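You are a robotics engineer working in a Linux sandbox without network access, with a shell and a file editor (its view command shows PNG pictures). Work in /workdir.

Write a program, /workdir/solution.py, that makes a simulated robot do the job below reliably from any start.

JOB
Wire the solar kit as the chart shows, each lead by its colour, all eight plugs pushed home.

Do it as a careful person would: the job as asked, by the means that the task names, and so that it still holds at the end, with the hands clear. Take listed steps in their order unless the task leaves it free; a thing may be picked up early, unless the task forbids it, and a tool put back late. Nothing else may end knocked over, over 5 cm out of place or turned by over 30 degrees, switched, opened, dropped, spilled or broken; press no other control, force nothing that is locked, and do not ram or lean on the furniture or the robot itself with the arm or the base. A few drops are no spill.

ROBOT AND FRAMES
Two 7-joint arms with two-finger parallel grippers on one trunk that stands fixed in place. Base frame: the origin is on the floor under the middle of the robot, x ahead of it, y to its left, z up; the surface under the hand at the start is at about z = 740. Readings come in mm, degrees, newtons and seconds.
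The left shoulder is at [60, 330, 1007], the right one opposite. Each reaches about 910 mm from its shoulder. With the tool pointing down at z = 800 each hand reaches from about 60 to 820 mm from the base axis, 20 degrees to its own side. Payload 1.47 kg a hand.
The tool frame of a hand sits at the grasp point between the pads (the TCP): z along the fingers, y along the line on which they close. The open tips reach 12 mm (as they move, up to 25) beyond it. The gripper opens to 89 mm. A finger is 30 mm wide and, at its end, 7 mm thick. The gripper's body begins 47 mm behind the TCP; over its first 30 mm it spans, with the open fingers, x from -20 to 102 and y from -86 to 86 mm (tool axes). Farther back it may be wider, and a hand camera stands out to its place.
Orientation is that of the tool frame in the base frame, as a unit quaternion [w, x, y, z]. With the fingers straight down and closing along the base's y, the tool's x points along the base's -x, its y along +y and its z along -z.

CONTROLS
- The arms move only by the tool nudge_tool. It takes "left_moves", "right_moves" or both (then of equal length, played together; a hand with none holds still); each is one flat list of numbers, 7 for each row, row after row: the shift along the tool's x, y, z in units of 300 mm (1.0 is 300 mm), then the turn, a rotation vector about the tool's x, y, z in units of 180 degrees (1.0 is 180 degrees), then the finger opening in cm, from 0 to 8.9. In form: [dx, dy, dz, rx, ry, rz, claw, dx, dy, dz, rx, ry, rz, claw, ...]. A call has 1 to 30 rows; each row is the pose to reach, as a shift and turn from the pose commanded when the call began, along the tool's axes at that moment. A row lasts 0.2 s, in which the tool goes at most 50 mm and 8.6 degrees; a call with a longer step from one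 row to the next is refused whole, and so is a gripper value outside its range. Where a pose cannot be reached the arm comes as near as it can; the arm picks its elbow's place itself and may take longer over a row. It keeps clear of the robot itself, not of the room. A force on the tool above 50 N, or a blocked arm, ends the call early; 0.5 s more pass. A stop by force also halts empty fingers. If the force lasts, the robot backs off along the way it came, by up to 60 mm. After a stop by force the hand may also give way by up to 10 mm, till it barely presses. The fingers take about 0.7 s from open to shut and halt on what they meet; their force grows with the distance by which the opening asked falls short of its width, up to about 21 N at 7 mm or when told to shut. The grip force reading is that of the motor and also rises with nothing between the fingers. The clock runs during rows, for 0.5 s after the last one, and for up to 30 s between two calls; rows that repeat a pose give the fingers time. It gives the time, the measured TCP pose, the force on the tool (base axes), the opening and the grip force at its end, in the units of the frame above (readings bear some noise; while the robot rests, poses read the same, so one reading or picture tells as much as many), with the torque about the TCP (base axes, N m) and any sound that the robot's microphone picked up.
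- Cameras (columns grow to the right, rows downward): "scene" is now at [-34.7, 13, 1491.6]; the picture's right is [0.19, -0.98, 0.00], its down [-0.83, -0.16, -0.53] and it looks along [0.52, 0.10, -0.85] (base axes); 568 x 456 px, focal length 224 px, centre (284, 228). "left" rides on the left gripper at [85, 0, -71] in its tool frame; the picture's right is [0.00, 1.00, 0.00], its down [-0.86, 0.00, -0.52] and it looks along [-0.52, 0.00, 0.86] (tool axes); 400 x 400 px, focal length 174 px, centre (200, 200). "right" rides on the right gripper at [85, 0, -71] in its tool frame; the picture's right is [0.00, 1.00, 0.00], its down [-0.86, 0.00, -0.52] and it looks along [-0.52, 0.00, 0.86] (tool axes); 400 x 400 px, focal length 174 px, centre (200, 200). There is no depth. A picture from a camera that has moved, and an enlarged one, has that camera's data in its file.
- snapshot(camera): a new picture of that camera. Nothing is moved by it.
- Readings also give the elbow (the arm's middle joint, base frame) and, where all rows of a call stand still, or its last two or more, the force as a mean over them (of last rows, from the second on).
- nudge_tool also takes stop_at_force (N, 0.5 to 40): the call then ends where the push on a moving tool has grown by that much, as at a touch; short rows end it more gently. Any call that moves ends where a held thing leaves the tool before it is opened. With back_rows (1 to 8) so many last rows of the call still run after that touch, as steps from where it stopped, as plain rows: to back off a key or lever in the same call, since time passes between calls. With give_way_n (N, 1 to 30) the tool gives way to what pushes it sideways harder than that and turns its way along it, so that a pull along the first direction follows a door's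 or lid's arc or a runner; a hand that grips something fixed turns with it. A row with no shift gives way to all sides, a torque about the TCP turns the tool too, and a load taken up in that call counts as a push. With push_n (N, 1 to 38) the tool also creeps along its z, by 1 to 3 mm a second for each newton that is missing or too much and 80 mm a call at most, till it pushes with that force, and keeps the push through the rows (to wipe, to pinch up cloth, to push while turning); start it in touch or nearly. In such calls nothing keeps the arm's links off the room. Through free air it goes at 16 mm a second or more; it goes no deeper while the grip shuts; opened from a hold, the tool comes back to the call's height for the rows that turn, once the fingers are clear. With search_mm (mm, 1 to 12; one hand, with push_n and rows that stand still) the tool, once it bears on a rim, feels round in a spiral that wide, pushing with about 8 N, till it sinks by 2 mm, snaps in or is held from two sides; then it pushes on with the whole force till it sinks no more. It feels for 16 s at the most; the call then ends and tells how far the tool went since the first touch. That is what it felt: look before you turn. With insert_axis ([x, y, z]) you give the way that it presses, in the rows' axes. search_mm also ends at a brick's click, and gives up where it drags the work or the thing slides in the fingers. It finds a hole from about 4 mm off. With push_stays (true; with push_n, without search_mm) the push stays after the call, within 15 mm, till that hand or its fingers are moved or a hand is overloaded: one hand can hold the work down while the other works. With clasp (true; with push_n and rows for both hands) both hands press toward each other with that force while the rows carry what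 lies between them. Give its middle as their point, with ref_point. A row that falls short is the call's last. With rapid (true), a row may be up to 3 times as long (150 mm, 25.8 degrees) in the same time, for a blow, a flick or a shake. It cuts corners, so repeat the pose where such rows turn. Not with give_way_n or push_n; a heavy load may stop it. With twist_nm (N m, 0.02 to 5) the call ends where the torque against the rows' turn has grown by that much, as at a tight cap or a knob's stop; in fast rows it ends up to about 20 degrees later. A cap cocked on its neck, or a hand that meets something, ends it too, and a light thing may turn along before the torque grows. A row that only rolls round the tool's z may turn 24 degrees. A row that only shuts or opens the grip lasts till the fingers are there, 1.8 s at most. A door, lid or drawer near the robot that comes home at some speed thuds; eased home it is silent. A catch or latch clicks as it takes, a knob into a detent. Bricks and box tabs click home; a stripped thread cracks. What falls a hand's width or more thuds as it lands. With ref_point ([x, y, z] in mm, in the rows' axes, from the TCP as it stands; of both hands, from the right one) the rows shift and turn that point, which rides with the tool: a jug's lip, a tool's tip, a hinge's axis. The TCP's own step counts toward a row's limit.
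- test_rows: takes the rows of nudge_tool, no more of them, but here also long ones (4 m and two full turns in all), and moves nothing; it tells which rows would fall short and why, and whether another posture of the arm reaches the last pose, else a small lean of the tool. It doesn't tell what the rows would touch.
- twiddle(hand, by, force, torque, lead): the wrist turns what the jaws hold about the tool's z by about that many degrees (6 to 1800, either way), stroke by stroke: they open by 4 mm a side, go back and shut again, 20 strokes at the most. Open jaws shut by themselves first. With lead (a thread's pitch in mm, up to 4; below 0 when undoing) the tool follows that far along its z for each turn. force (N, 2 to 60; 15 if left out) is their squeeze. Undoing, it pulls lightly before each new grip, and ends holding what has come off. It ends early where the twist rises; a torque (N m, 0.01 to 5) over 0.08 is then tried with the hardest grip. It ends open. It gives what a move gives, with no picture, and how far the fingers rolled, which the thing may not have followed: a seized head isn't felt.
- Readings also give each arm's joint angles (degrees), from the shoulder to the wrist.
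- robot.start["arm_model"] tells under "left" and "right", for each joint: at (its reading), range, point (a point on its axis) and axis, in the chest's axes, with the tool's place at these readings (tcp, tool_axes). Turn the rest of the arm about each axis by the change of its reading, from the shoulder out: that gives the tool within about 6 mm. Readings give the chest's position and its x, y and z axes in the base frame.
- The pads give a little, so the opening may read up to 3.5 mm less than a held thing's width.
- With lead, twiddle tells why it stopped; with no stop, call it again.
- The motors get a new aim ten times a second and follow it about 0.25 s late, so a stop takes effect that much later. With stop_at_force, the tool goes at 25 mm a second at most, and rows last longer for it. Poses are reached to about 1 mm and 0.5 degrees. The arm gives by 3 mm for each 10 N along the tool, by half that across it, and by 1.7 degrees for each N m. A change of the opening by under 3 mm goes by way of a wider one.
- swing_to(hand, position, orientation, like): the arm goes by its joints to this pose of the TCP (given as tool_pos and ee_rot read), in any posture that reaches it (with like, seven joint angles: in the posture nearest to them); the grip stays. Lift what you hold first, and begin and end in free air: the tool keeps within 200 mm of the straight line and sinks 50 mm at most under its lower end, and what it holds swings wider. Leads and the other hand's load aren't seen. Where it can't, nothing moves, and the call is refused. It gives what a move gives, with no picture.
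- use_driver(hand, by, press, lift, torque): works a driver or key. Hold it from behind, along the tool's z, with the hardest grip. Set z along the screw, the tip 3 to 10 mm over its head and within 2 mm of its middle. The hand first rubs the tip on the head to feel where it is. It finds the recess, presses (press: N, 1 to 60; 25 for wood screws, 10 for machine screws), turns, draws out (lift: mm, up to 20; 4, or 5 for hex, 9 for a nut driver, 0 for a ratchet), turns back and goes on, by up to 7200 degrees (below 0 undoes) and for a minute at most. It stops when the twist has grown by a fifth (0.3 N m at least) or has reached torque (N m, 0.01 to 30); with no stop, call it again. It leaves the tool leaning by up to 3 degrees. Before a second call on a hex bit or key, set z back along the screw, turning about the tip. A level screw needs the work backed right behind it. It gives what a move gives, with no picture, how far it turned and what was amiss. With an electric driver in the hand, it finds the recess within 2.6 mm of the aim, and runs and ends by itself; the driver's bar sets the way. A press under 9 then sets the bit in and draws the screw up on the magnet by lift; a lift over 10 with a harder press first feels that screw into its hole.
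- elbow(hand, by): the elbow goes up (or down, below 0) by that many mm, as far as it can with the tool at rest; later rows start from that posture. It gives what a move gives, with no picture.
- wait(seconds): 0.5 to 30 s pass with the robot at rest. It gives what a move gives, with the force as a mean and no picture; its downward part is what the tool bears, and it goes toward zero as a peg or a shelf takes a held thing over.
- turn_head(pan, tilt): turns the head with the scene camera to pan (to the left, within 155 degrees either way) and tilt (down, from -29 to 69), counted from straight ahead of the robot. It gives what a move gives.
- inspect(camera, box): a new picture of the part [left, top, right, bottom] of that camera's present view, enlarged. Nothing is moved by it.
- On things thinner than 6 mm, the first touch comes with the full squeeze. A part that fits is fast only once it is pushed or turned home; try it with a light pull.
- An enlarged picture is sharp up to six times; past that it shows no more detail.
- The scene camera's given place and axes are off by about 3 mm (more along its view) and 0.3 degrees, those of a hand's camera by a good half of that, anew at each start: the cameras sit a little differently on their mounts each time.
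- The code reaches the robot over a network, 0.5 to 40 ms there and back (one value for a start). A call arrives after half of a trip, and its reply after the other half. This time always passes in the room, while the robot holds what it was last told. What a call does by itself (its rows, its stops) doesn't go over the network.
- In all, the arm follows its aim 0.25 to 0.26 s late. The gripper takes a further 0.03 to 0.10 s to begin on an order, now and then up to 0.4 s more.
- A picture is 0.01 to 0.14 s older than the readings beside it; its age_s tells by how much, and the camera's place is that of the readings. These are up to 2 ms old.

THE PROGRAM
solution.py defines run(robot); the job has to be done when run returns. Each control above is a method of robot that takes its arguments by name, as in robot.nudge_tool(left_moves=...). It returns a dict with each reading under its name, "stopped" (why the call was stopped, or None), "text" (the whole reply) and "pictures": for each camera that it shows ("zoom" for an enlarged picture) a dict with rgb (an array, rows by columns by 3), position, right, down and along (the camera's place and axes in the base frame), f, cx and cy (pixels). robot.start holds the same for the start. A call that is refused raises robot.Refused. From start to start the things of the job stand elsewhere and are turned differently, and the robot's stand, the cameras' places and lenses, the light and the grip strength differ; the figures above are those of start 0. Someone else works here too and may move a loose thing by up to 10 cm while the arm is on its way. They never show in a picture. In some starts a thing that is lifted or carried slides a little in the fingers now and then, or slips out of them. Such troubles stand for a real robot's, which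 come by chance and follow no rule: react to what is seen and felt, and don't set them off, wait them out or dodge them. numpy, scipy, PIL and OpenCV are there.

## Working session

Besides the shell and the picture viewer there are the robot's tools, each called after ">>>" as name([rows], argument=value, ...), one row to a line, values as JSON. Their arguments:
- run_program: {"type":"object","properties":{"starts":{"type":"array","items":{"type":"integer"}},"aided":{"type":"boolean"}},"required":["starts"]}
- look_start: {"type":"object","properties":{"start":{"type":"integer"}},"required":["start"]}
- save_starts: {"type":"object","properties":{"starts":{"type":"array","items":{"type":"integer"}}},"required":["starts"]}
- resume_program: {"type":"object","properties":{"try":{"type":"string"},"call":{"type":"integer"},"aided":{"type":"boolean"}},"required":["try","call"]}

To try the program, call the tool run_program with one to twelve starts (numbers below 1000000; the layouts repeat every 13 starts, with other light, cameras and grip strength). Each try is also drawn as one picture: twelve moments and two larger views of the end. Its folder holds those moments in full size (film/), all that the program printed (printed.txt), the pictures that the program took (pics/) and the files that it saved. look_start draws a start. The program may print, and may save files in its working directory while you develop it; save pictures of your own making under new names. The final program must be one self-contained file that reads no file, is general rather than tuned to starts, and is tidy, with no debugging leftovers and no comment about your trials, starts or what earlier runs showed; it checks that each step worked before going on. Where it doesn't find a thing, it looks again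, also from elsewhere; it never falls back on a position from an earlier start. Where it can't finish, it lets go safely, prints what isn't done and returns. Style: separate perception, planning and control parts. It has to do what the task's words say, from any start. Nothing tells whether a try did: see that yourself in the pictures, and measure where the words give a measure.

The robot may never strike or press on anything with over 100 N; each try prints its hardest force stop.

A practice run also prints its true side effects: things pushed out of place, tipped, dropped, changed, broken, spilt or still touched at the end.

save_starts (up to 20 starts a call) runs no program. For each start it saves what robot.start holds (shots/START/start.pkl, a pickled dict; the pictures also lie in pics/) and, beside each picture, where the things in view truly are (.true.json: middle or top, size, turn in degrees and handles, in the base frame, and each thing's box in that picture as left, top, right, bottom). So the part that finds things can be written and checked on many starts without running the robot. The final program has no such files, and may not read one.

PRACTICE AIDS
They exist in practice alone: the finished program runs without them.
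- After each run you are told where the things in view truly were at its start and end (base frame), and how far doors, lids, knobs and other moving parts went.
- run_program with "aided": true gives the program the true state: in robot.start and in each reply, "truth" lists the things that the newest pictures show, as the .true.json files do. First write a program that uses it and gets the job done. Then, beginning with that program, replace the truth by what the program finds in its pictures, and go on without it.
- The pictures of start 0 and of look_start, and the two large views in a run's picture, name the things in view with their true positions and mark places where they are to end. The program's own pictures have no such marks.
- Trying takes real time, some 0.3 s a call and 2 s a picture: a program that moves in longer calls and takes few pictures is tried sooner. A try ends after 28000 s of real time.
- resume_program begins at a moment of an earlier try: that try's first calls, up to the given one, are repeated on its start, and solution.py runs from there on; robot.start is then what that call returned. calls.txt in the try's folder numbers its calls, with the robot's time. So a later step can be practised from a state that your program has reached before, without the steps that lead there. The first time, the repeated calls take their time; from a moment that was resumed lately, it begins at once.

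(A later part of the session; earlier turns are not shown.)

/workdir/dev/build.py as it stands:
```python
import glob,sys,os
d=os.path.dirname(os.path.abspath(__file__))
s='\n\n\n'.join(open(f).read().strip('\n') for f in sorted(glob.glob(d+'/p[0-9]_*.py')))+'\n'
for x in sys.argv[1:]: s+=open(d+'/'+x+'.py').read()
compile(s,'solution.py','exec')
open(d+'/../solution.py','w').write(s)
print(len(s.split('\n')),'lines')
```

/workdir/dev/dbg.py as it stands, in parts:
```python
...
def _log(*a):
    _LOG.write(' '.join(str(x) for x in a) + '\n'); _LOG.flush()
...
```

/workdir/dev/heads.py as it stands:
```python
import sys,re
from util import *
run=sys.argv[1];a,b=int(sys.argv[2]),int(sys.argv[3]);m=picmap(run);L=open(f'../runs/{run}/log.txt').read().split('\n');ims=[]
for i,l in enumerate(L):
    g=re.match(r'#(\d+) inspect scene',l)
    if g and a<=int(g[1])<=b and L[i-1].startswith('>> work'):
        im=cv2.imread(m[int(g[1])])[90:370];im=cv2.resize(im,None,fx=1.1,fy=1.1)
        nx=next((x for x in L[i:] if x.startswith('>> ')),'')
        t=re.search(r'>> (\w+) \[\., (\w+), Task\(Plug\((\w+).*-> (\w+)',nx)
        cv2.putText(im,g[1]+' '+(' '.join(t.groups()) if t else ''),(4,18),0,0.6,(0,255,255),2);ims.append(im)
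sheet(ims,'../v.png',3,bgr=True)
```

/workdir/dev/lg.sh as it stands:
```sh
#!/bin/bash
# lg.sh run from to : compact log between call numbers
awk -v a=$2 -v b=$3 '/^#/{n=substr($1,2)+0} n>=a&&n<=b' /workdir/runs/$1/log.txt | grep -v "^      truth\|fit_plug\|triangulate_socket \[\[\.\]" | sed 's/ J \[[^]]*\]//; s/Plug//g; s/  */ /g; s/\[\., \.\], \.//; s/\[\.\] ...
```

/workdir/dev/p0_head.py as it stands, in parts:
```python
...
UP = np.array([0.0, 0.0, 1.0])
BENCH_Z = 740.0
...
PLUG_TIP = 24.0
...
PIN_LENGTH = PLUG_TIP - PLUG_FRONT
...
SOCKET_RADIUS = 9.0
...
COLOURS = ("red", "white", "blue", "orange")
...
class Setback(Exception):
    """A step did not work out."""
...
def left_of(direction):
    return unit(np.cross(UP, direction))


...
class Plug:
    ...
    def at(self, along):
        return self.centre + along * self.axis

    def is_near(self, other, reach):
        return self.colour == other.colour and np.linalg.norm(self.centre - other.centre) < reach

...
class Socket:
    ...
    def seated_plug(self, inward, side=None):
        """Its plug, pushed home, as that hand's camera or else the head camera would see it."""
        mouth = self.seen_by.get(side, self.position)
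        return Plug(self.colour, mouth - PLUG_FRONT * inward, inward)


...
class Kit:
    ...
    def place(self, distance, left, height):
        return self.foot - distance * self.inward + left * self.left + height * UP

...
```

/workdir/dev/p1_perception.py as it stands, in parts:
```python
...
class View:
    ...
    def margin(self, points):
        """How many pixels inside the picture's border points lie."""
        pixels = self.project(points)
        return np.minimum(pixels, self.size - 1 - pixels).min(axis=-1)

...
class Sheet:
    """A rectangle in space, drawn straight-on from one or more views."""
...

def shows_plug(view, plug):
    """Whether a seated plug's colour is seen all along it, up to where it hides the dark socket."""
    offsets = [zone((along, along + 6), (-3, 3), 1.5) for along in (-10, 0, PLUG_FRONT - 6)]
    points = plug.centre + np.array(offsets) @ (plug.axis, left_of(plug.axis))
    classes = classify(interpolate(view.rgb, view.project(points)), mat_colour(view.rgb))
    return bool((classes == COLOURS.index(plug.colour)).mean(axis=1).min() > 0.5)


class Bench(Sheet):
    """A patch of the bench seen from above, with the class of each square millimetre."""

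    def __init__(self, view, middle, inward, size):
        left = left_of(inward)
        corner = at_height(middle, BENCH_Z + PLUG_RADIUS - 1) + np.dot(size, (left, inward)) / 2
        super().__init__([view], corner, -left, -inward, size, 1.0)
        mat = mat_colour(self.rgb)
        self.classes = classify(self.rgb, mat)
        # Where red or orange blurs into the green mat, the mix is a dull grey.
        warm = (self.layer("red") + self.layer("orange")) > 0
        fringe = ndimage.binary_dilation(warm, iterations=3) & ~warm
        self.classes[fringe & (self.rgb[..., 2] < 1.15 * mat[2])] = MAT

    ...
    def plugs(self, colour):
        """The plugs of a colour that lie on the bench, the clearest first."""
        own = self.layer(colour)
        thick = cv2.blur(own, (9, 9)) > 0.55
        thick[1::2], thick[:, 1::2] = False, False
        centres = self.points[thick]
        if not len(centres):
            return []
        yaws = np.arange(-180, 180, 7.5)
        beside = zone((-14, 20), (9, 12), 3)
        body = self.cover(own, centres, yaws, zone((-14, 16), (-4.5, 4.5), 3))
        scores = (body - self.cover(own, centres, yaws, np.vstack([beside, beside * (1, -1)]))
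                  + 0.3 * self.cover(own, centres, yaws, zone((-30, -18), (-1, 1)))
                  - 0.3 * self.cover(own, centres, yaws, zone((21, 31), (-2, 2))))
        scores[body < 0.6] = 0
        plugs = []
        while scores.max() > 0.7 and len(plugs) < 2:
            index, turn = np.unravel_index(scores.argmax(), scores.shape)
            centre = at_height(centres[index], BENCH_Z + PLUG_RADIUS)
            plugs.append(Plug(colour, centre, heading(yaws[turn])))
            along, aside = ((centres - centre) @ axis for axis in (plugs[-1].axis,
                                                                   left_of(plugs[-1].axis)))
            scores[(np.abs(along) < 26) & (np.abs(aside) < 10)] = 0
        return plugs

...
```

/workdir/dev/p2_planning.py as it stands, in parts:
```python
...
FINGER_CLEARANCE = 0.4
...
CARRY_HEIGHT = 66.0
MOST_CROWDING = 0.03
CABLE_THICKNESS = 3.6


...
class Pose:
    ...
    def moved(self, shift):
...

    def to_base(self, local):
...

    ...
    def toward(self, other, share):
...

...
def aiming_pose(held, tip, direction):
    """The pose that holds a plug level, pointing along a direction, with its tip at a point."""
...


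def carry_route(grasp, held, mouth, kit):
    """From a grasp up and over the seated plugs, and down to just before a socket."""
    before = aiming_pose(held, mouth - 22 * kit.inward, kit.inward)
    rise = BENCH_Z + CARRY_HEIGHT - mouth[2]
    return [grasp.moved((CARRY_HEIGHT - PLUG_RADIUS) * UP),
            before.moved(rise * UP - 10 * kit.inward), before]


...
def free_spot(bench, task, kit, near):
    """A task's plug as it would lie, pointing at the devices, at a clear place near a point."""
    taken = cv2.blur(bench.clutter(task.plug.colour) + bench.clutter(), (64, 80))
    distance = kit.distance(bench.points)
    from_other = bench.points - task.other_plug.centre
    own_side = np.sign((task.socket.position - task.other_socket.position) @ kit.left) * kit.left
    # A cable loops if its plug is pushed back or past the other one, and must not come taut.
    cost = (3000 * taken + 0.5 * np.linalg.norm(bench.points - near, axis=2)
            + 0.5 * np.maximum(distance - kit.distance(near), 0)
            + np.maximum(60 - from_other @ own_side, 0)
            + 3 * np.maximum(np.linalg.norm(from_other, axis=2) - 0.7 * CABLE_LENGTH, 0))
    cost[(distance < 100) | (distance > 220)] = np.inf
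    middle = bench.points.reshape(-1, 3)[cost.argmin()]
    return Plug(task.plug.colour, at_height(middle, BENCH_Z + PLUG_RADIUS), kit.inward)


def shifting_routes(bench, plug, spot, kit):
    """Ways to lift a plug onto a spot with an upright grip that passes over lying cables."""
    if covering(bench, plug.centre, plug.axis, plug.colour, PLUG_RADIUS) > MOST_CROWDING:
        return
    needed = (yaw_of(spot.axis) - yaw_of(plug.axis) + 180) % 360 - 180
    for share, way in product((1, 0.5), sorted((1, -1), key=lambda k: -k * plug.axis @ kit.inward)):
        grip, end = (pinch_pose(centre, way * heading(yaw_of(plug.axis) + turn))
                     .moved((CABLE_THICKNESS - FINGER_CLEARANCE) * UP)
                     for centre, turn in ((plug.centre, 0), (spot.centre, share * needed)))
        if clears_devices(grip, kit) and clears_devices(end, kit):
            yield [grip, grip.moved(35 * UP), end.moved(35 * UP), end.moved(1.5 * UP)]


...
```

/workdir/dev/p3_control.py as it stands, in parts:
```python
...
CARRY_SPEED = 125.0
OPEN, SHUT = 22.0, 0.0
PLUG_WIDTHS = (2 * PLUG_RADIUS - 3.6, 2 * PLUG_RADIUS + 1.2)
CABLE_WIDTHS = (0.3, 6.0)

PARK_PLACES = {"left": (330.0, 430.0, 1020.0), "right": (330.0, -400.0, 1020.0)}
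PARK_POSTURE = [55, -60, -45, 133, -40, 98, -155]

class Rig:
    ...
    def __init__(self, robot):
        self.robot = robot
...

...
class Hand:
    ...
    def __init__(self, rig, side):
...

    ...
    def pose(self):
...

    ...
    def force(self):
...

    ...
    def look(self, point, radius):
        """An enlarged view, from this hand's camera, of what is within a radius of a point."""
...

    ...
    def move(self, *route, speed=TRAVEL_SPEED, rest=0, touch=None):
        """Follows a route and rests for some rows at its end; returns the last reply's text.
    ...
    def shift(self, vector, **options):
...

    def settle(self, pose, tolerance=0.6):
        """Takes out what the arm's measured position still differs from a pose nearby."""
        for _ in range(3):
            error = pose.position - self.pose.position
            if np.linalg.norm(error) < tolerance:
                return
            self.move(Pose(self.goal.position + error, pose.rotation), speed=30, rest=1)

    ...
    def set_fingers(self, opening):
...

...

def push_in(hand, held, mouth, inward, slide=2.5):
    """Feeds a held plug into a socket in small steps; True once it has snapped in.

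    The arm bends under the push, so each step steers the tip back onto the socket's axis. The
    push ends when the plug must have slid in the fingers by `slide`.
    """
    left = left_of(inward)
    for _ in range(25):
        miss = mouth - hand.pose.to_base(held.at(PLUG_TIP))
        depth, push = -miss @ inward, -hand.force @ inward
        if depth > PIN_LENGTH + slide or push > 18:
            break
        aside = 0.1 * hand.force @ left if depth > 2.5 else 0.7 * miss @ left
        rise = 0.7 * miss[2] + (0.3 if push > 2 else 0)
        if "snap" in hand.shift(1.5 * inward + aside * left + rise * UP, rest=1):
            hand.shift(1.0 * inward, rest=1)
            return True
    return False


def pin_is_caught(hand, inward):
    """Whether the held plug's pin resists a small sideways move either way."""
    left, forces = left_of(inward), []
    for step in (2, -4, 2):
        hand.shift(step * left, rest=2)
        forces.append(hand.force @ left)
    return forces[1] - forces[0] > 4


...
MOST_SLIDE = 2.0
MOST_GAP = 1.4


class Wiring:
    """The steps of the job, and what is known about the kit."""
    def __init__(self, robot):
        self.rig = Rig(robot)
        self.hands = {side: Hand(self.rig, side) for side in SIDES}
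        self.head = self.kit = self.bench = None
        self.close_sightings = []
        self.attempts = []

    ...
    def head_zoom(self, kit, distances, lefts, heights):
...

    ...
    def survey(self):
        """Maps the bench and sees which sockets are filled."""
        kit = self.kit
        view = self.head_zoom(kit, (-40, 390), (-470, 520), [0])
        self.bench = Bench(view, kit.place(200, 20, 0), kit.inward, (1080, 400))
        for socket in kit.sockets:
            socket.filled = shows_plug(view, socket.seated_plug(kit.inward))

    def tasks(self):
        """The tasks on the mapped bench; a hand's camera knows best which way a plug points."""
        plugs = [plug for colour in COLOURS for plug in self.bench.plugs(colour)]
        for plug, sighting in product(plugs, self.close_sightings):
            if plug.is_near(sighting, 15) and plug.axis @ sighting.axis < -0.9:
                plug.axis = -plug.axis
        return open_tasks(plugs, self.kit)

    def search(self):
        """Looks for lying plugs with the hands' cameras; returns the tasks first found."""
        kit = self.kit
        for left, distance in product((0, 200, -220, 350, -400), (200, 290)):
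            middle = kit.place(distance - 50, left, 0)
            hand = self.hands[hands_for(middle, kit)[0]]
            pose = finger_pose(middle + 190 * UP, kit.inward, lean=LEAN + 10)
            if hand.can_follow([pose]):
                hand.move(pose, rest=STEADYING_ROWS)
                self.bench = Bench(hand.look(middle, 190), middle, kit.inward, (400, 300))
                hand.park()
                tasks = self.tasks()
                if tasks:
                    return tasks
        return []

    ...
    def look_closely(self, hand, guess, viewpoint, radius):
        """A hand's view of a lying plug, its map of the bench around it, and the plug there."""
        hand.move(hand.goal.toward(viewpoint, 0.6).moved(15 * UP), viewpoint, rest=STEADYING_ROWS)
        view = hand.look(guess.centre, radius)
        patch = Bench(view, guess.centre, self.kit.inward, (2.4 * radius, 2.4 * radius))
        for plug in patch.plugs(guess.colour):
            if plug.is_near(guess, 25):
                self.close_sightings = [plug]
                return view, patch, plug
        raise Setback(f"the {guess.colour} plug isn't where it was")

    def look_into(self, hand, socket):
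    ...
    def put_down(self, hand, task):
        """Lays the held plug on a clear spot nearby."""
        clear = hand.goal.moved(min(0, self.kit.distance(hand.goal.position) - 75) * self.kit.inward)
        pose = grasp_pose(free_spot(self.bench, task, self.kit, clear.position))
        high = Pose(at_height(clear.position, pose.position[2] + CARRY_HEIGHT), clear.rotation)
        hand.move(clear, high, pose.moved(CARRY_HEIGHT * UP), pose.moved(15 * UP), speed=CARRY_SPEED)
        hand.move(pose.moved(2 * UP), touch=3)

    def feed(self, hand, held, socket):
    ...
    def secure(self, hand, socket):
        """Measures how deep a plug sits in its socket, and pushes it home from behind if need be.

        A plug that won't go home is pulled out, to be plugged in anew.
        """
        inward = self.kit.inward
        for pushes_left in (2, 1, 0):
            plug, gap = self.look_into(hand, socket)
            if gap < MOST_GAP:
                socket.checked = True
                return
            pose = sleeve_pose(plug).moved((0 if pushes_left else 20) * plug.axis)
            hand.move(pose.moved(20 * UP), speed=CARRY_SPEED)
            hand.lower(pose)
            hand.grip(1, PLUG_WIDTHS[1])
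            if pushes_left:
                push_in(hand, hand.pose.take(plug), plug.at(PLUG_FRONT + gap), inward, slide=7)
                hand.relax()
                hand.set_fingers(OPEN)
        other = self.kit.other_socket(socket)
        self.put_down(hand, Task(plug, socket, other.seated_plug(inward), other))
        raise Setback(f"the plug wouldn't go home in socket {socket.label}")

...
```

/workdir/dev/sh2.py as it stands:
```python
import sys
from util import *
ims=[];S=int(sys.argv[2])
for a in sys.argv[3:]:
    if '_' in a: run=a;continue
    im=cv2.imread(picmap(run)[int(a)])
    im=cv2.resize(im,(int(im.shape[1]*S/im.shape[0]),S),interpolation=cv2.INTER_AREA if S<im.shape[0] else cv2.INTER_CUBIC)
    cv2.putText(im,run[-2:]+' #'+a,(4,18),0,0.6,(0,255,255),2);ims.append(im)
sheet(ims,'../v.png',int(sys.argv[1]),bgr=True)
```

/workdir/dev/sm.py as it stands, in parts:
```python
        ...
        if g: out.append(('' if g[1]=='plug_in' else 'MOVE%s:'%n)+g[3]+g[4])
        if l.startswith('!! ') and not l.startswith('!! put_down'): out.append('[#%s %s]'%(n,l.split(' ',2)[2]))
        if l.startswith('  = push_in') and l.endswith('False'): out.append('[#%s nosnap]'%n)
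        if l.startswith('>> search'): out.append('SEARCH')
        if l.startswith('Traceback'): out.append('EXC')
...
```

View /workdir/v.png

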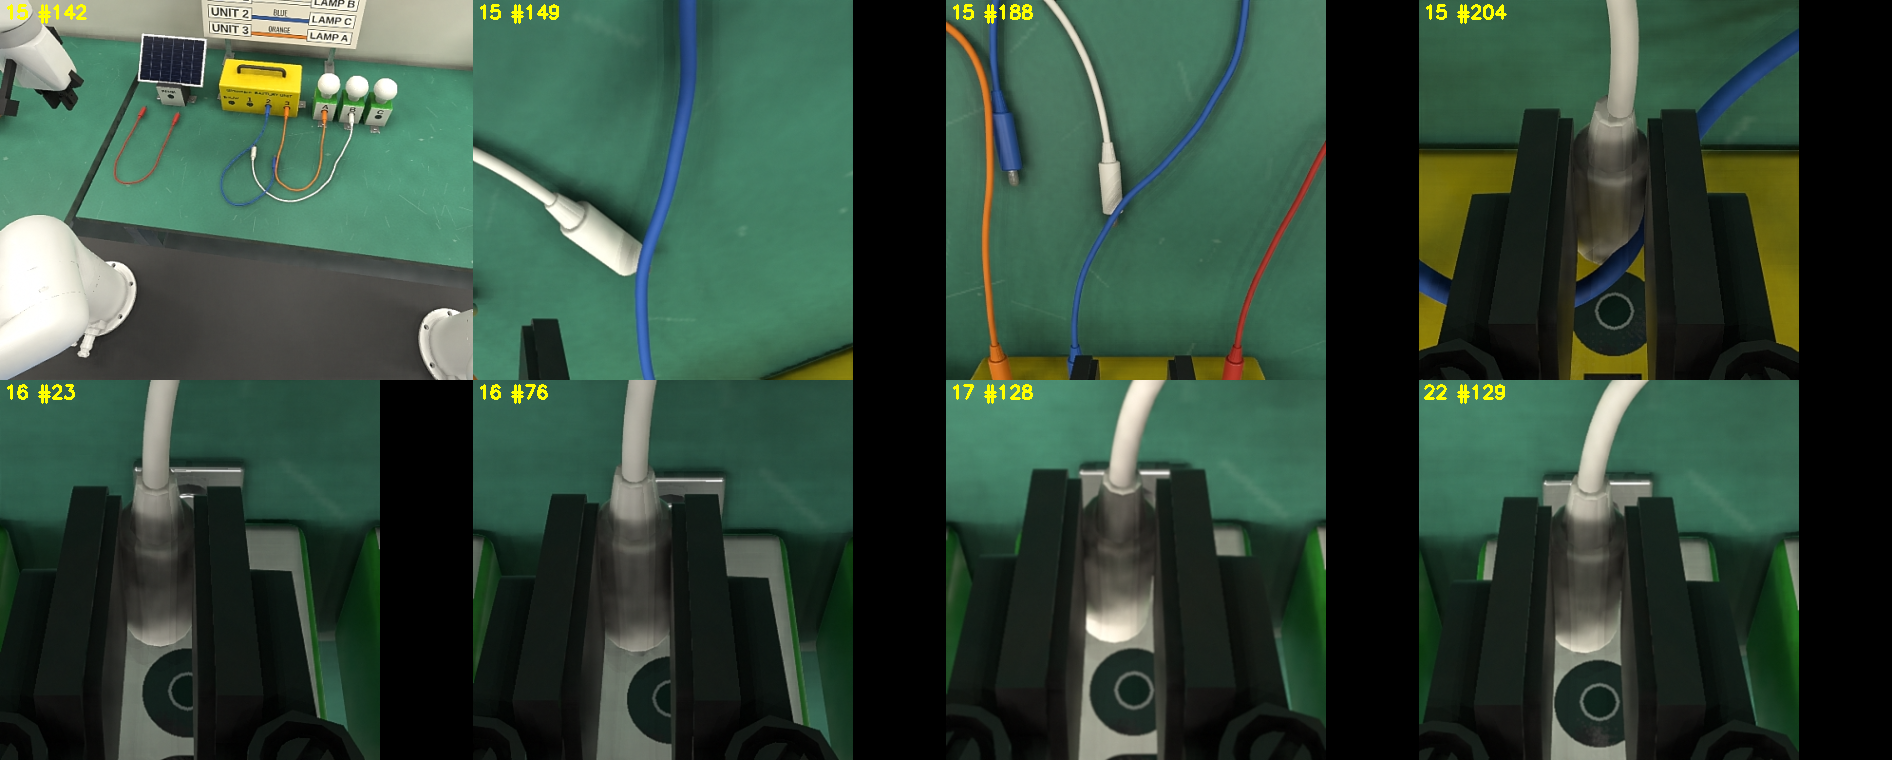

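```bash
cd /workdir/dev; ./lg.sh 010_start21 260 340 170 | grep -v "test\|filled\|order\|work" | head -70; grep -n "inspect" ../runs/010_start21/log.txt | awk -F'#' '{print $2}' | awk '$1>=260 && $1<=345' | tr '\n' ' '
```

```text
#260 nudge r t302.3 n9 [ 330.5 -399.8 1018.4] F [ 0.4 0. -0.1] w 21.8 0.1 
#261 swing r t303.4 n0 [ 330.4 -399.9 1020.5] F [-1. -0.5 -0.5] w 22.1 0.0 
#262 inspect scene
>> make_room [., left, Task((blue [487.4 61.3 746. ] yaw -90.0 pitch 0.0) -> 2)]
#264 nudge l t307.8 n13 [475.1 60.3 901.8] F [-0.2 -1. 0. ] w 22.1 0.0 
#265 inspect left
 = free_spot [., Task((blue [487.4 61.3 746. ] yaw -90.0 pitch 0.0) -> 2), ., [479.4 51.3 746. ]] -> (blue [ 420.6 -164.5 746. ] yaw -0.2 pitch 0.0)
#267 nudge l t311.1 n13 [415.6 42.4 786.4] F [-0.4 0.2 0.1] w 22.1 0.1 
#268 nudge l t312.4 n1 [415.9 43.9 768.6] F [-0.6 0.6 3.3] w 22.1 0.3 
#269 nudge l t313.4 n2 [416.2 43.6 767.8] F [-1.3 0.5 9.1] w 22.5 1.8 
#270 nudge l t314.3 n2 [416.5 43.5 767.5] F [-3.1 1.7 13.1] w 22.5 2.3 
#271 nudge l t315.3 n2 [416.8 43.6 767.1] F [-5.1 1.6 18.4] w 22.9 2.4 
#272 nudge l t316.6 n2 [411.9 43. 766.3] F [-15.2 2.9 21.1] w 2.5 28.0 
#273 nudge l t320.7 n4 [411.2 -26.4 769.1] F [ 0.2 1.6 -0.2] w 1.8 27.6 
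#274 nudge l t321.8 n2 [410.8 -26.5 769. ] F [-0.3 -0.2 -0.3] w 22.2 0.1 
#275 nudge l t325.6 n14 [ 330.5 429.5 1020.8] F [-0.3 0.9 0.2] w 22.2 0.1 
#276 swing l t326.6 n0 [ 330. 430.2 1019.5] F [ 0.5 0.3 -0.1] w 22.2 0.0 
#277 inspect scene
 = no room (blue [461.7 115.4 746. ] yaw 7.5 pitch 0.0) 0.201 0.351 0.000
>> make_room [., left, Task((blue [461.7 115.4 746. ] yaw 7.5 pitch 0.0) -> 2)]
#279 nudge l t331.0 n12 [480. 115.7 902.9] F [-0.8 0.7 -0.3] w 22.2 0.1 
#280 inspect left
 = free_spot [., Task((blue [461.7 115.4 746. ] yaw 7.5 pitch 0.0) -> 2), ., [449.6 107.4 746. ]] -> (blue [447. -51.6 746. ] yaw -0.2 pitch 0.0)
#282 nudge l t332.5 n4 [452. 107.7 789.7] F [-0.7 -0.5 -0.2] w 22.2 0.0 
#283 nudge l t333.8 n1 [449.2 107.6 770.6] F [0.8 0.5 1.4] w 22.2 0.1 
#284 nudge l t334.8 n2 [450.2 107.5 768.9] F [0.7 0.5 0.9] w 22.2 0.3 
#285 nudge l t335.7 n2 [449.8 107.6 768.7] F [1.1 1.5 1.8] w 22.2 0.5 
#286 nudge l t341.5 n2 [449.8 107.2 768.6] F [-0.2 -0.2 0.7] w 12.4 27.5 
#287 nudge l t345.1 n6 [452.7 78.1 803.9] F [ 1.8 1.7 -0.7] w 12.4 28.9 stopped in row 2 (left hand): the force on the tool changed by as much as was asked; the commanded
#288 nudge l t346.2 n2 [451.8 77. 804. ] F [ 0. -0.5 -1. ] w 22.4 0.1 
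#289 nudge l t349.4 n11 [ 331.2 431.8 1018.4] F [ 0.5 -0.6 -0.5] w 22.4 0.1 
#290 inspect scene
 = no room (blue [461.6 105.4 746. ] yaw 7.5 pitch 0.0) 0.169 0.260 0.000
>> make_room [., left, Task((blue [461.6 105.4 746. ] yaw 7.5 pitch 0.0) -> 2)]
#292 nudge l t353.6 n12 [477.3 104.9 901. ] F [0.9 0.7 0. ] w 22.4 0.1 
#293 inspect left
 = free_spot [., Task((blue [461.6 105.4 746. ] yaw 7.5 pitch 0.0) -> 2), ., [455.6 97.4 746. ]] -> (blue [447. -50.6 746. ] yaw -0.2 pitch 0.0)
#295 nudge l t355.3 n4 [455. 95.8 789.1] F [0.6 0.3 0.4] w 22.4 0.0 
#296 nudge l t356.6 n1 [455.3 97.4 770.2] F [ 0.2 -0.2 0.2] w 22.4 0.1 
#297 nudge l t357.6 n2 [455.3 97.5 769.6] F [0.6 0.2 1.5] w 22.4 0.0 
#298 nudge l t358.5 n2 [456.1 97.2 768.7] F [0. 1.1 2.1] w 22.4 0.0 
#299 nudge l t360.3 n2 [456.8 92.2 775.8] F [-1.4 -3.9 15.2] w 2.5 27.7 
!! make_room the fingers closed to 2.5 mm
#300 nudge l t362.7 n2 [456.7 91.7 778. ] F [-0.7 -0.2 -0.1] w 21.5 0.0 
#301 nudge l t365.8 n12 [ 329.1 430. 1018.3] F [-1.1 -0.2 1.1] w 21.5 0.1 
#302 inspect scene
 = no room (blue [461.6 105.4 746. ] yaw 7.5 pitch 0.0) 0.351 0.091 0.000
>> make_room [., right, Task((blue [461.6 105.4 746. ] yaw 7.5 pitch 0.0) -> 2)]
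#304 nudge r t370.9 n16 [477.6 104. 898.5] F [ 0.4 -0.2 0.5] w 21.5 0.1 
#305 inspect right
 = free_spot [., Task((blue [461.6 105.4 746. ] yaw 7.5 pitch 0.0) -> 2), ., [453.6 97.4 746. ]] -> (blue [447. -50.6 746. ] yaw -0.2 pitch 0.0)
#307 nudge r t372.6 n4 [453.8 96.5 787. ] F [-0.2 -0.2 0.1] w 22.2 0.0 
#308 nudge r t373.8 n1 [453.4 98.8 771.4] F [0.5 1. 0.1] w 21.5 0.0 
#309 nudge r t374.8 n2 [454.4 96.8 769.5] F [0.8 1.9 0.5] w 21.9 0.0 
#310 nudge r t375.7 n2 [453.5 97.1 768.9] F [1.5 0.9 2. ] w 21.9 0.0 
#311 nudge r t377.6 n2 [454.9 99.4 776.3] F [-1.3 -0.6 14.7] w 2.1 27.8 
!! make_room the fingers closed to 2.1 mm
#312 nudge r t379.3 n2 [455.3 99.2 776.6] F [-0.2 0.4 1.3] w 21.5 0.0 
#313 nudge r t383.6 n15 [ 330.8 -400.1 1019.7] F [ 0.1 -0.2 0.6] w 21.5 0.1 
#314 inspect scene
 = no room (blue [463.7 115.3 746. ] yaw 22.5 pitch 0.0) 0.357 0.442 0.000
>> make_room [., right, Task((blue [463.7 115.3 746. ] yaw 22.5 pitch 0.0) -> 2)]
#316 nudge r t388.6 n16 [477.7 114.6 899.1] F [ 0.9 0.4 -0.2] w 21.5 0.2 
#317 inspect right
 = free_spot [., Task((blue [463.7 115.3 746. ] yaw 22.5 pitch 0.0) -> 2), ., [453.6 105.4 746. ]] -> (blue [447. -49.6 746. ] yaw -0.2 pitch 0.0)
#319 nudge r t390.9 n4 [452.8 105.4 787.9] F [0. 0.6 0.1] w 21.5 0.0 
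#320 nudge r t392.1 n1 [454.6 104.4 770.6] F [ 0.7 -0.1 -0.5] w 21.5 0.0 
#321 nudge r t393.0 n2 [453.6 106. 768.9] F [1.7 0.2 1. ] w 21.5 0.0 
#322 nudge r t394.0 n2 [453.9 105.8 768.8] F [0.6 1.7 1.4] w 21.5 0.1 
#323 nudge r t395.7 n2 [456.1 105.9 775.8] F [-2.4 -1.7 9.4] w 2.1 28.0 
262 inspect scene 265 inspect left 277 inspect scene 280 inspect left 290 inspect scene 293 inspect left 302 inspect scene 305 inspect right 314 inspect scene 317 inspect right 326 inspect scene 329 inspect left 339 inspect scene 342 inspect left 344 inspect left 
```

```bash
cd /workdir/dev; python sh2.py 5 380 010_start21 262 265 277 280 293 305 317 329 339 344
```

```text
(no output)
```

View /workdir/v.png

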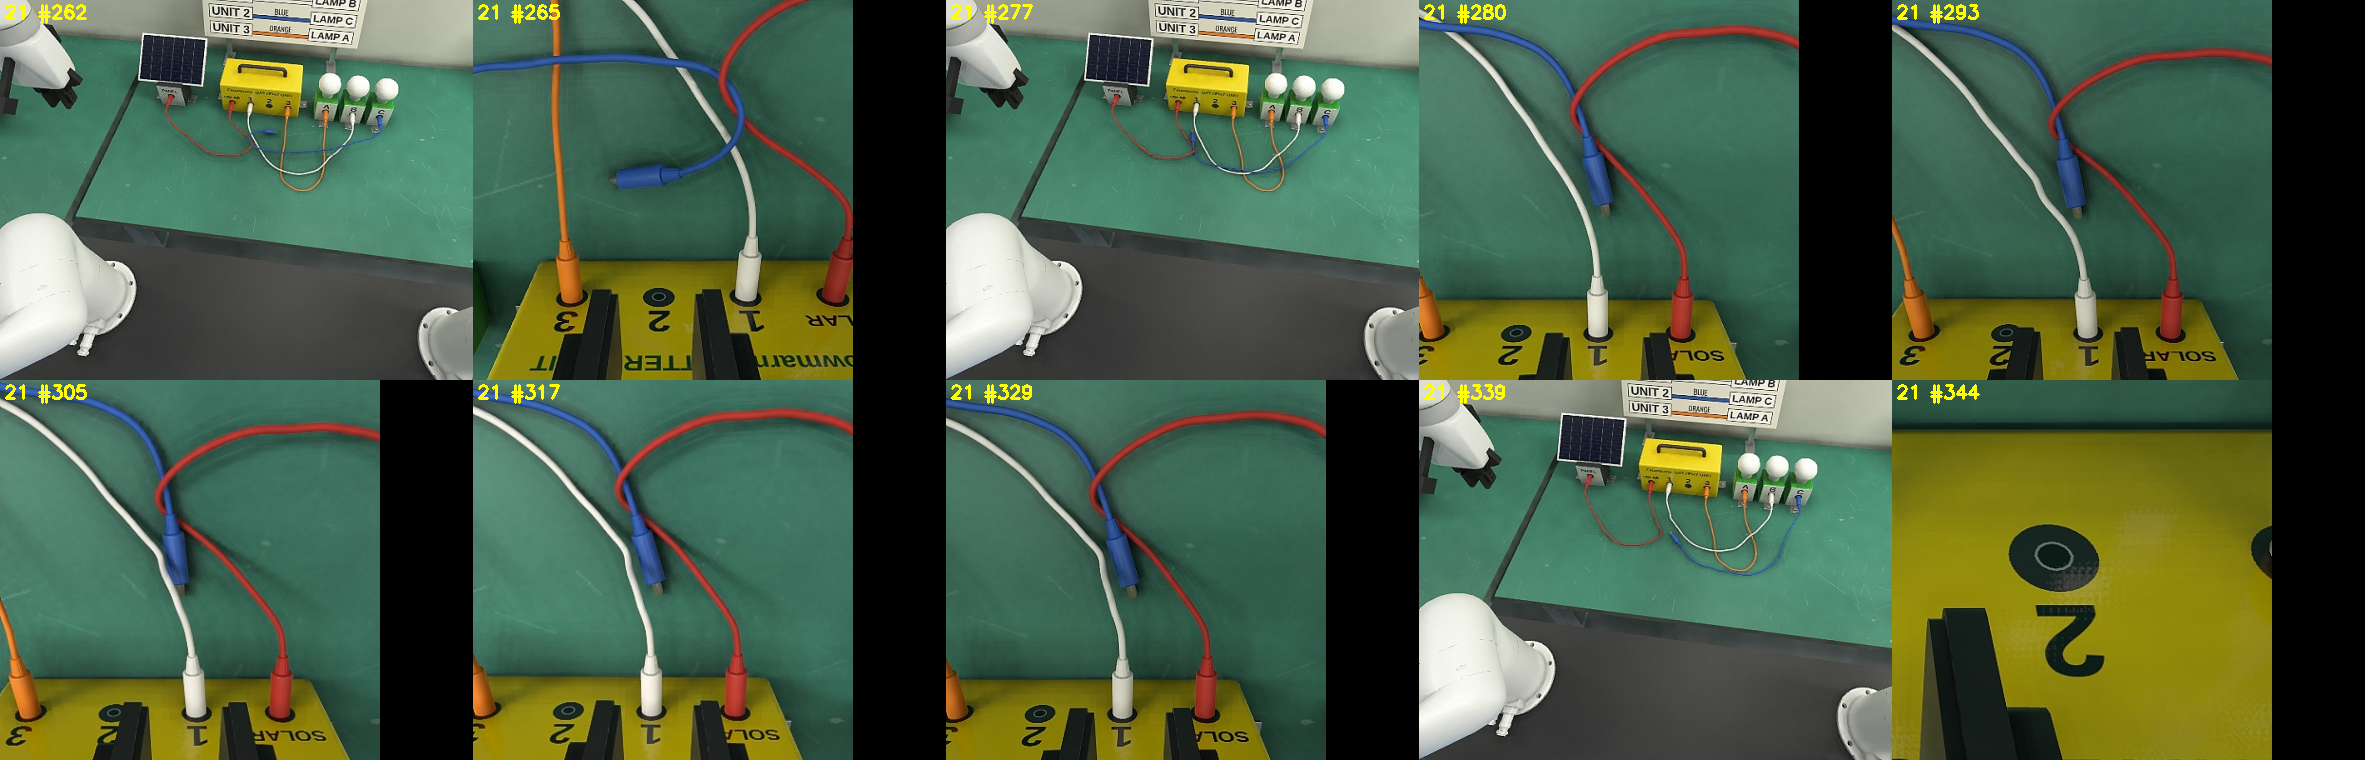

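```bash
cd /workdir/dev; cat > t11.py <<'E'
import re,sys,numpy as np
np.set_printoptions(precision=0,suppress=True)
for run in sys.argv[1:]:
    L=open(f'../runs/{run}/log.txt').read().split('\n');prev=None;act='';out=[];n=0
    for i,l in enumerate(L):
        g=re.match(r'>> (plug_in|make_room) \[\., (\w)\w+, Task\(Plug\((\w)',l)
        if g: act=g[3]
        if l.startswith('      truth') and 'inspect scene' in L[i-1]:
            T=[(t[0],np.array(eval(t[1]))) for t in re.findall(r'(\w) (\[.*?\]) y(\S+) t(\w+)',l)]
            if len(T)<8: continue
            if prev:
                for (c,p),(d,q) in zip(T,prev):
                    if c==d and c!=act and np.linalg.norm(p-q)>20: out.append('%s %s(act %s)%s'%(L[i-1].split()[0],c,act,p-q))
            prev=T
    H=re.findall(r'= measure_held_plug \[Plug\(\w+ \[(.*?)\] yaw \S+ pitch (\S+)\), \.\] -> Plug\(\w+ \[(.*?)\] yaw \S+ pitch (\S+)\)','\n'.join(L))
    dz=max(abs(float(h[0].split()[2])-float(h[2].split()[2])) for h in H);dp=max(abs(float(h[1])-float(h[3])) for h in H)
    G=re.findall(r' w 1[12]\.\d (\S+) ','\n'.join(L))
    print(run,'grip',np.median(np.array(G,float)),'held dz %.1f dpitch %.1f'%(dz,dp),'; '.join(out))
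E
python t11.py 010_start{14..25}; cat ../runs/010_start15/printed.txt; ls ../runs/010_start15
```

```text
010_start14 grip 27.9 held dz 0.5 dpitch 0.5 
010_start15 grip 27.9 held dz 0.6 dpitch 1.9 
010_start16 grip 27.9 held dz 1.0 dpitch 1.7 #65 w(act b)[32.  6.  0.]
010_start17 grip 27.9 held dz 0.6 dpitch 1.8 #133 b(act w)[ 19. -44.   0.]
010_start18 grip 20.9 held dz 0.5 dpitch 1.1 
010_start19 grip 27.85 held dz 1.2 dpitch 1.0 #213 r(act w)[  8. -22.   2.]
010_start20 grip 26.0 held dz 0.3 dpitch 0.4 
010_start21 grip 27.9 held dz 1.0 dpitch 1.0 #146 b(act w)[ 29. -57.   2.]; #146 b(act w)[35.  5.  0.]
010_start22 grip 27.9 held dz 0.5 dpitch 0.8 
010_start23 grip 27.9 held dz 0.4 dpitch 0.5 
010_start24 grip 27.9 held dz 0.6 dpitch 0.9 
010_start25 grip 26.9 held dz 0.8 dpitch 1.1 #43 o(act b)[  0. -21.   0.]; #78 o(act b)[ 33. -10.   0.]; #180 r(act w)[  46. -127.    1.]; #229 r(act w)[-29. -37.  -1.]; #263 r(act w)[26.  4.  2.]
Setback: the blue plug isn't where it was.
Setback: the blue plug isn't where it was.
Setback: the white plug has slid in the fingers.
All eight plugs are home.
clock 428.2
calls.txt
film
film.png
log.txt
pics
printed.txt
solution.py
```

```bash
cd /workdir/dev; cat > t12.py <<'E'
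import re,sys,numpy as np
np.set_printoptions(precision=1,suppress=True)
for run in sys.argv[1:]:
    L=[l for l in open(f'../runs/{run}/log.txt').read().split('\n') if re.match(r'#\d+ nudge|>> ',l)];out=[];ctx=''
    R=[]
    for l in L:
        if l.startswith('>>'): ctx=l.split()[1];continue
        g=re.match(r'#(\d+) nudge (\w) t\S+ n\d+ \[(.*?)\] F \[(.*?)\] w (\S+)',l)
        R.append((g[1],ctx,np.array(g[3].split(),float),np.array(g[4].split(),float),float(g[5])))
    for a,b in zip(R,R[1:]):
        if a[4]>18 and b[4]<18 and (a[3][2]>2 or np.linalg.norm(b[3])>4): out.append('#%s %s z%.1f Fz%.1f->z%.1f F%s w%.1f'%(a[0],a[1][:4],a[2][2],a[3][2],b[2][2],b[3],b[4]))
    print(run,'maxF %.0f'%max(np.linalg.norm(r[3]) for r in R),'; '.join(out))
E
python t12.py 010_start{14..25}
```

```text
010_start14 maxF 12 
010_start15 maxF 11 #201 plug z768.3 Fz1.7->z769.2 F[-3.2 -5.6  0.2] w11.9
010_start16 maxF 12 
010_start17 maxF 15 #211 plug z768.4 Fz3.0->z768.3 F[-0.5  1.2  2.9] w11.9
010_start18 maxF 11 #55 plug z768.3 Fz2.1->z768.5 F[ 0.4 -0.6  0.2] w11.8; #197 plug z768.2 Fz3.4->z768.3 F[-1.   0.8  2.4] w12.1
010_start19 maxF 12 
010_start20 maxF 11 #228 plug z768.5 Fz2.6->z768.4 F[0.6 0.5 0. ] w12.1
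010_start21 maxF 26 #271 make z767.1 Fz18.4->z766.3 F[-15.2   2.9  21.1] w2.5; #298 make z768.7 Fz2.1->z775.8 F[-1.4 -3.9 15.2] w2.5; #310 make z768.9 Fz2.0->z776.3 F[-1.3 -0.6 14.7] w2.1; #322 make z768.8 Fz1.4->z775.8 F[-2.4 -1.7  9.4] w2.1
010_start22 maxF 18 #21 plug z768.5 Fz2.0->z768.1 F[-0.1 -1.1  3.9] w11.9; #126 plug z770.2 Fz13.0->z770.2 F[-0.2 -9.7 14.6] w12.0; #277 make z767.0 Fz8.5->z767.0 F[ 2.9 -3.7  6.9] w0.7
010_start23 maxF 13 #231 plug z768.4 Fz6.8->z768.5 F[-0.5  0.  -0.6] w12.1
010_start24 maxF 13 #55 plug z768.6 Fz2.7->z768.2 F[ 0.  -1.3  2.9] w11.9
010_start25 maxF 12 
```

```bash
cd /workdir/dev; python - <<'E'
s=open('p1_perception.py').read()
s=s.replace('''    def __init__(self, view, middle, inward, size):
        left = left_of(inward)''','''    def __init__(self, views, middle, inward, size):
        left = left_of(inward)''')
s=s.replace("super().__init__([view], corner, -left, -inward, size, 1.0)","super().__init__(views, corner, -left, -inward, size, 1.0)")
s=s.replace("while scores.max() > 0.7 and len(plugs) < 2:","while scores.max() > 0.7 and len(plugs) < 4:")
s=s.replace('''def shows_plug(view, plug):
    """Whether a seated plug's colour is seen all along it, up to where it hides the dark socket."""
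''','''def shows_plug(views, plug):
    """Whether a seated plug's colour is seen all along it, up to where it hides the dark socket."""
    view = max(views, key=lambda view: view.margin(plug.centre))
''')
open('p1_perception.py','w').write(s)

s=open('p2_planning.py').read()
s=s.replace('''    """From a grasp up and over the seated plugs, and down to just before a socket."""
    before = aiming_pose(held, mouth - 22 * kit.inward, kit.inward)
    rise = BENCH_Z + CARRY_HEIGHT - mouth[2]
''','''    """From a grasp over the seated plugs to where the plug is seen against its dark socket."""
    before = aiming_pose(held, mouth - 22 * kit.inward + SOCKET_RADIUS * UP, kit.inward)
    rise = BENCH_Z + CARRY_HEIGHT - mouth[2] - SOCKET_RADIUS
''')
s=s.replace('''    taken = cv2.blur(bench.clutter(task.plug.colour) + bench.clutter(), (64, 80))
''','''    comes_along = np.linalg.norm(bench.points - task.plug.at(-15), axis=2) < 45
    clutter = np.where(comes_along, bench.clutter(task.plug.colour), bench.clutter())
    taken = cv2.GaussianBlur(cv2.blur(clutter, (44, 50)), (0, 0), 6)
''')
s=s.replace('''                     .moved((CABLE_THICKNESS - FINGER_CLEARANCE) * UP)
''','''                     .moved(2 * UP)
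''')
s=s.replace('''CABLE_THICKNESS = 3.6
''','')
s=s.replace('''    """Ways to lift a plug onto a spot with an upright grip that passes over lying cables."""''','''    """Ways to lift a plug onto a spot with an upright grip that may rest on lying cables."""''')
open('p2_planning.py','w').write(s)

s=open('p3_control.py').read()
s=s.replace('''            if np.linalg.norm(error) < tolerance:
                return''','''            if np.linalg.norm(error) < tolerance or self.force[2] > 3.5:
                return''')
a=s.index('def push_in(');b=s.index('def pin_is_caught(')
s=s[:a]+'''def push_in(hand, held, mouth, inward, slide=2.5):
    """Feeds a held plug into a socket in small steps, up to its stop; True if it has snapped in.

    The arm bends under the push, so each step steers the tip back onto the socket's axis. The
    push also ends when the plug must have slid in the fingers by `slide`.
    """
    left, snapped = left_of(inward), False
    for _ in range(30):
        miss = mouth - hand.pose.to_base(held.at(PLUG_TIP))
        depth, push = -miss @ inward, -hand.force @ inward
        if depth > PIN_LENGTH + slide or push > (STOP_FORCE if snapped else MOST_PUSH):
            break
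        aside = 0.1 * hand.force @ left if depth > 2.5 else 0.7 * miss @ left
        rise = 0.7 * miss[2] + (0.3 if push > 2 else 0)
        if "snap" in hand.shift(1.5 * inward + aside * left + rise * UP, rest=1):
            hand.shift(1.0 * inward, rest=1)
            snapped = True
    return snapped


'''+s[b:]
s=s.replace('''CABLE_WIDTHS = (0.3, 6.0)
''','''CABLE_WIDTHS = (0.3, 6.0)
STOP_FORCE = 13.0
MOST_PUSH = 18.0
''')
s=s.replace('''MOST_GAP = 1.4
''','''GOOD_GAP, MOST_GAP = 0.7, 1.4
''')
s=s.replace('''        self.close_sightings = []
''','''        self.close_sightings, self.phantoms = [], []
''')
s=s.replace('''        view = self.head_zoom(kit, (-40, 390), (-470, 520), [0])
        self.bench = Bench(view, kit.place(200, 20, 0), kit.inward, (1080, 400))
        for socket in kit.sockets:
            socket.filled = shows_plug(view, socket.seated_plug(kit.inward))
''','''        views = [self.head_zoom(kit, (-40, 340), lefts, [0])
                 for lefts in ((-480, -140), (-160, 200), (180, 520))]
        self.bench = Bench(views, kit.place(175, 20, 0), kit.inward, (1000, 350))
        for socket in kit.sockets:
            socket.filled = shows_plug(views, socket.seated_plug(kit.inward))
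''')
s=s.replace('''        """The tasks on the mapped bench; a hand's camera knows best which way a plug points."""
        plugs = [plug for colour in COLOURS for plug in self.bench.plugs(colour)]
''','''        """The tasks on the mapped bench, corrected by what the hands have seen from nearby."""
        plugs = [plug for colour in COLOURS for plug in self.bench.plugs(colour)
                 if not any(plug.is_near(phantom, 10) for phantom in self.phantoms)]
''')
s=s.replace('''        kit = self.kit
        for left, distance in product((0, 200, -220, 350, -400), (200, 290)):''','''        kit, self.phantoms = self.kit, []
        for left, distance in product((0, 200, -220, 350, -400), (200, 290)):''')
s=s.replace("Bench(hand.look(middle, 190), middle","Bench([hand.look(middle, 190)], middle")
s=s.replace("Bench(view, guess.centre, self.kit","Bench([view], guess.centre, self.kit")
s=s.replace('''                return view, patch, plug
''','''                return view, patch, plug
        self.phantoms.append(guess)
''')
s=s.replace("            if gap < MOST_GAP:","            if gap < (GOOD_GAP if pushes_left == 2 else MOST_GAP):")
open('p3_control.py','w').write(s)
s=open('sm.py').read()
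open('sm.py','w').write(s)
E
cat > inj.py <<'E'


# ---- FAULT INJECTION (dev only) ----
import random as _r
_rng = _r.Random()
_F = {'weak': 0.3, 'drop': 0.2, 'slide': 0.2, 'repush': 0.5}
_feed = Wiring.feed
def _feed2(self, hand, held, socket):
    x = _rng.random()
    if x < _F['weak']:
        _log('INJECT weak'); hand.set_fingers(8.5)
    elif x < _F['weak'] + _F['drop']:
        route = carry_route(hand.goal, held, socket.seen_by[hand.side], self.kit)
        k = _rng.random()
        _log('INJECT drop', k)
        hand.move(route[0], route[0].toward(route[1], min(1, 1.3 * k)), speed=CARRY_SPEED)
        hand.set_fingers(OPEN)
        raise Setback('injected drop')
    elif x < _F['weak'] + _F['drop'] + _F['slide']:
        d = np.array([_rng.uniform(-5, 5), 0, _rng.uniform(-4, 4)]); a = _rng.uniform(-10, 10)
        _log('INJECT slide', d, a)
        R = Rotation.from_euler('y', a, degrees=True).as_matrix()
        held = Plug(held.colour, held.centre + d, R @ held.axis)
    return _feed(self, hand, held, socket)
Wiring.feed = _feed2
_sec = Wiring.secure
def _sec2(self, hand, socket):
    global GOOD_GAP
    GOOD_GAP = -9 if _rng.random() < _F['repush'] else 0.7
    return _sec(self, hand, socket)
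Wiring.secure = _sec2
_init = Wiring.__init__
def _init2(self, robot):
    _init(self, robot); _rng.seed(int(abs(robot.start['left_tool_pos'][0] * 1000 + robot.start['pictures']['scene']['rgb'].sum())))
Wiring.__init__ = _init2
E
python - <<'E'
s=open('sm.py').read()
s=s.replace("        if l.startswith('>> search')","        if l.startswith('INJECT'): out.append('<%s %s>'%(l.split()[1],n))\n        if l.startswith('>> search')")
s=s.replace("not l.startswith('!! put_down')","not l.startswith('!! put_down') and 'injected' not in l")
open('sm.py','w').write(s)
s=open('heads.py').read()
s=s.replace("if g and a<=int(g[1])<=b and L[i-1].startswith('>> work'):","if g and a<=int(g[1])<=b and L[i-1].startswith('>> work'):\n        import mod\n        k=int(g[1]);B=mod.Sheet([mod.V(m[k+j]) for j in range(3)],np.array([FX+60,560,745.]),np.array([0,-1.,0]),np.array([-1.,0,0]),(960,400),1.6)")
s=s.replace("im=cv2.imread(m[int(g[1])])[90:370];im=cv2.resize(im,None,fx=1.1,fy=1.1)","im=B.rgb.astype(np.uint8)[:,:,::-1].copy()")
s=s.replace("ims=[]\n","ims=[];FX=640 if int(run.split('start')[1])%13 in (1,7) else 540\n",1)
open('heads.py','w').write(s)
E
python build.py dbg inj
```

```text
1556 lines
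```

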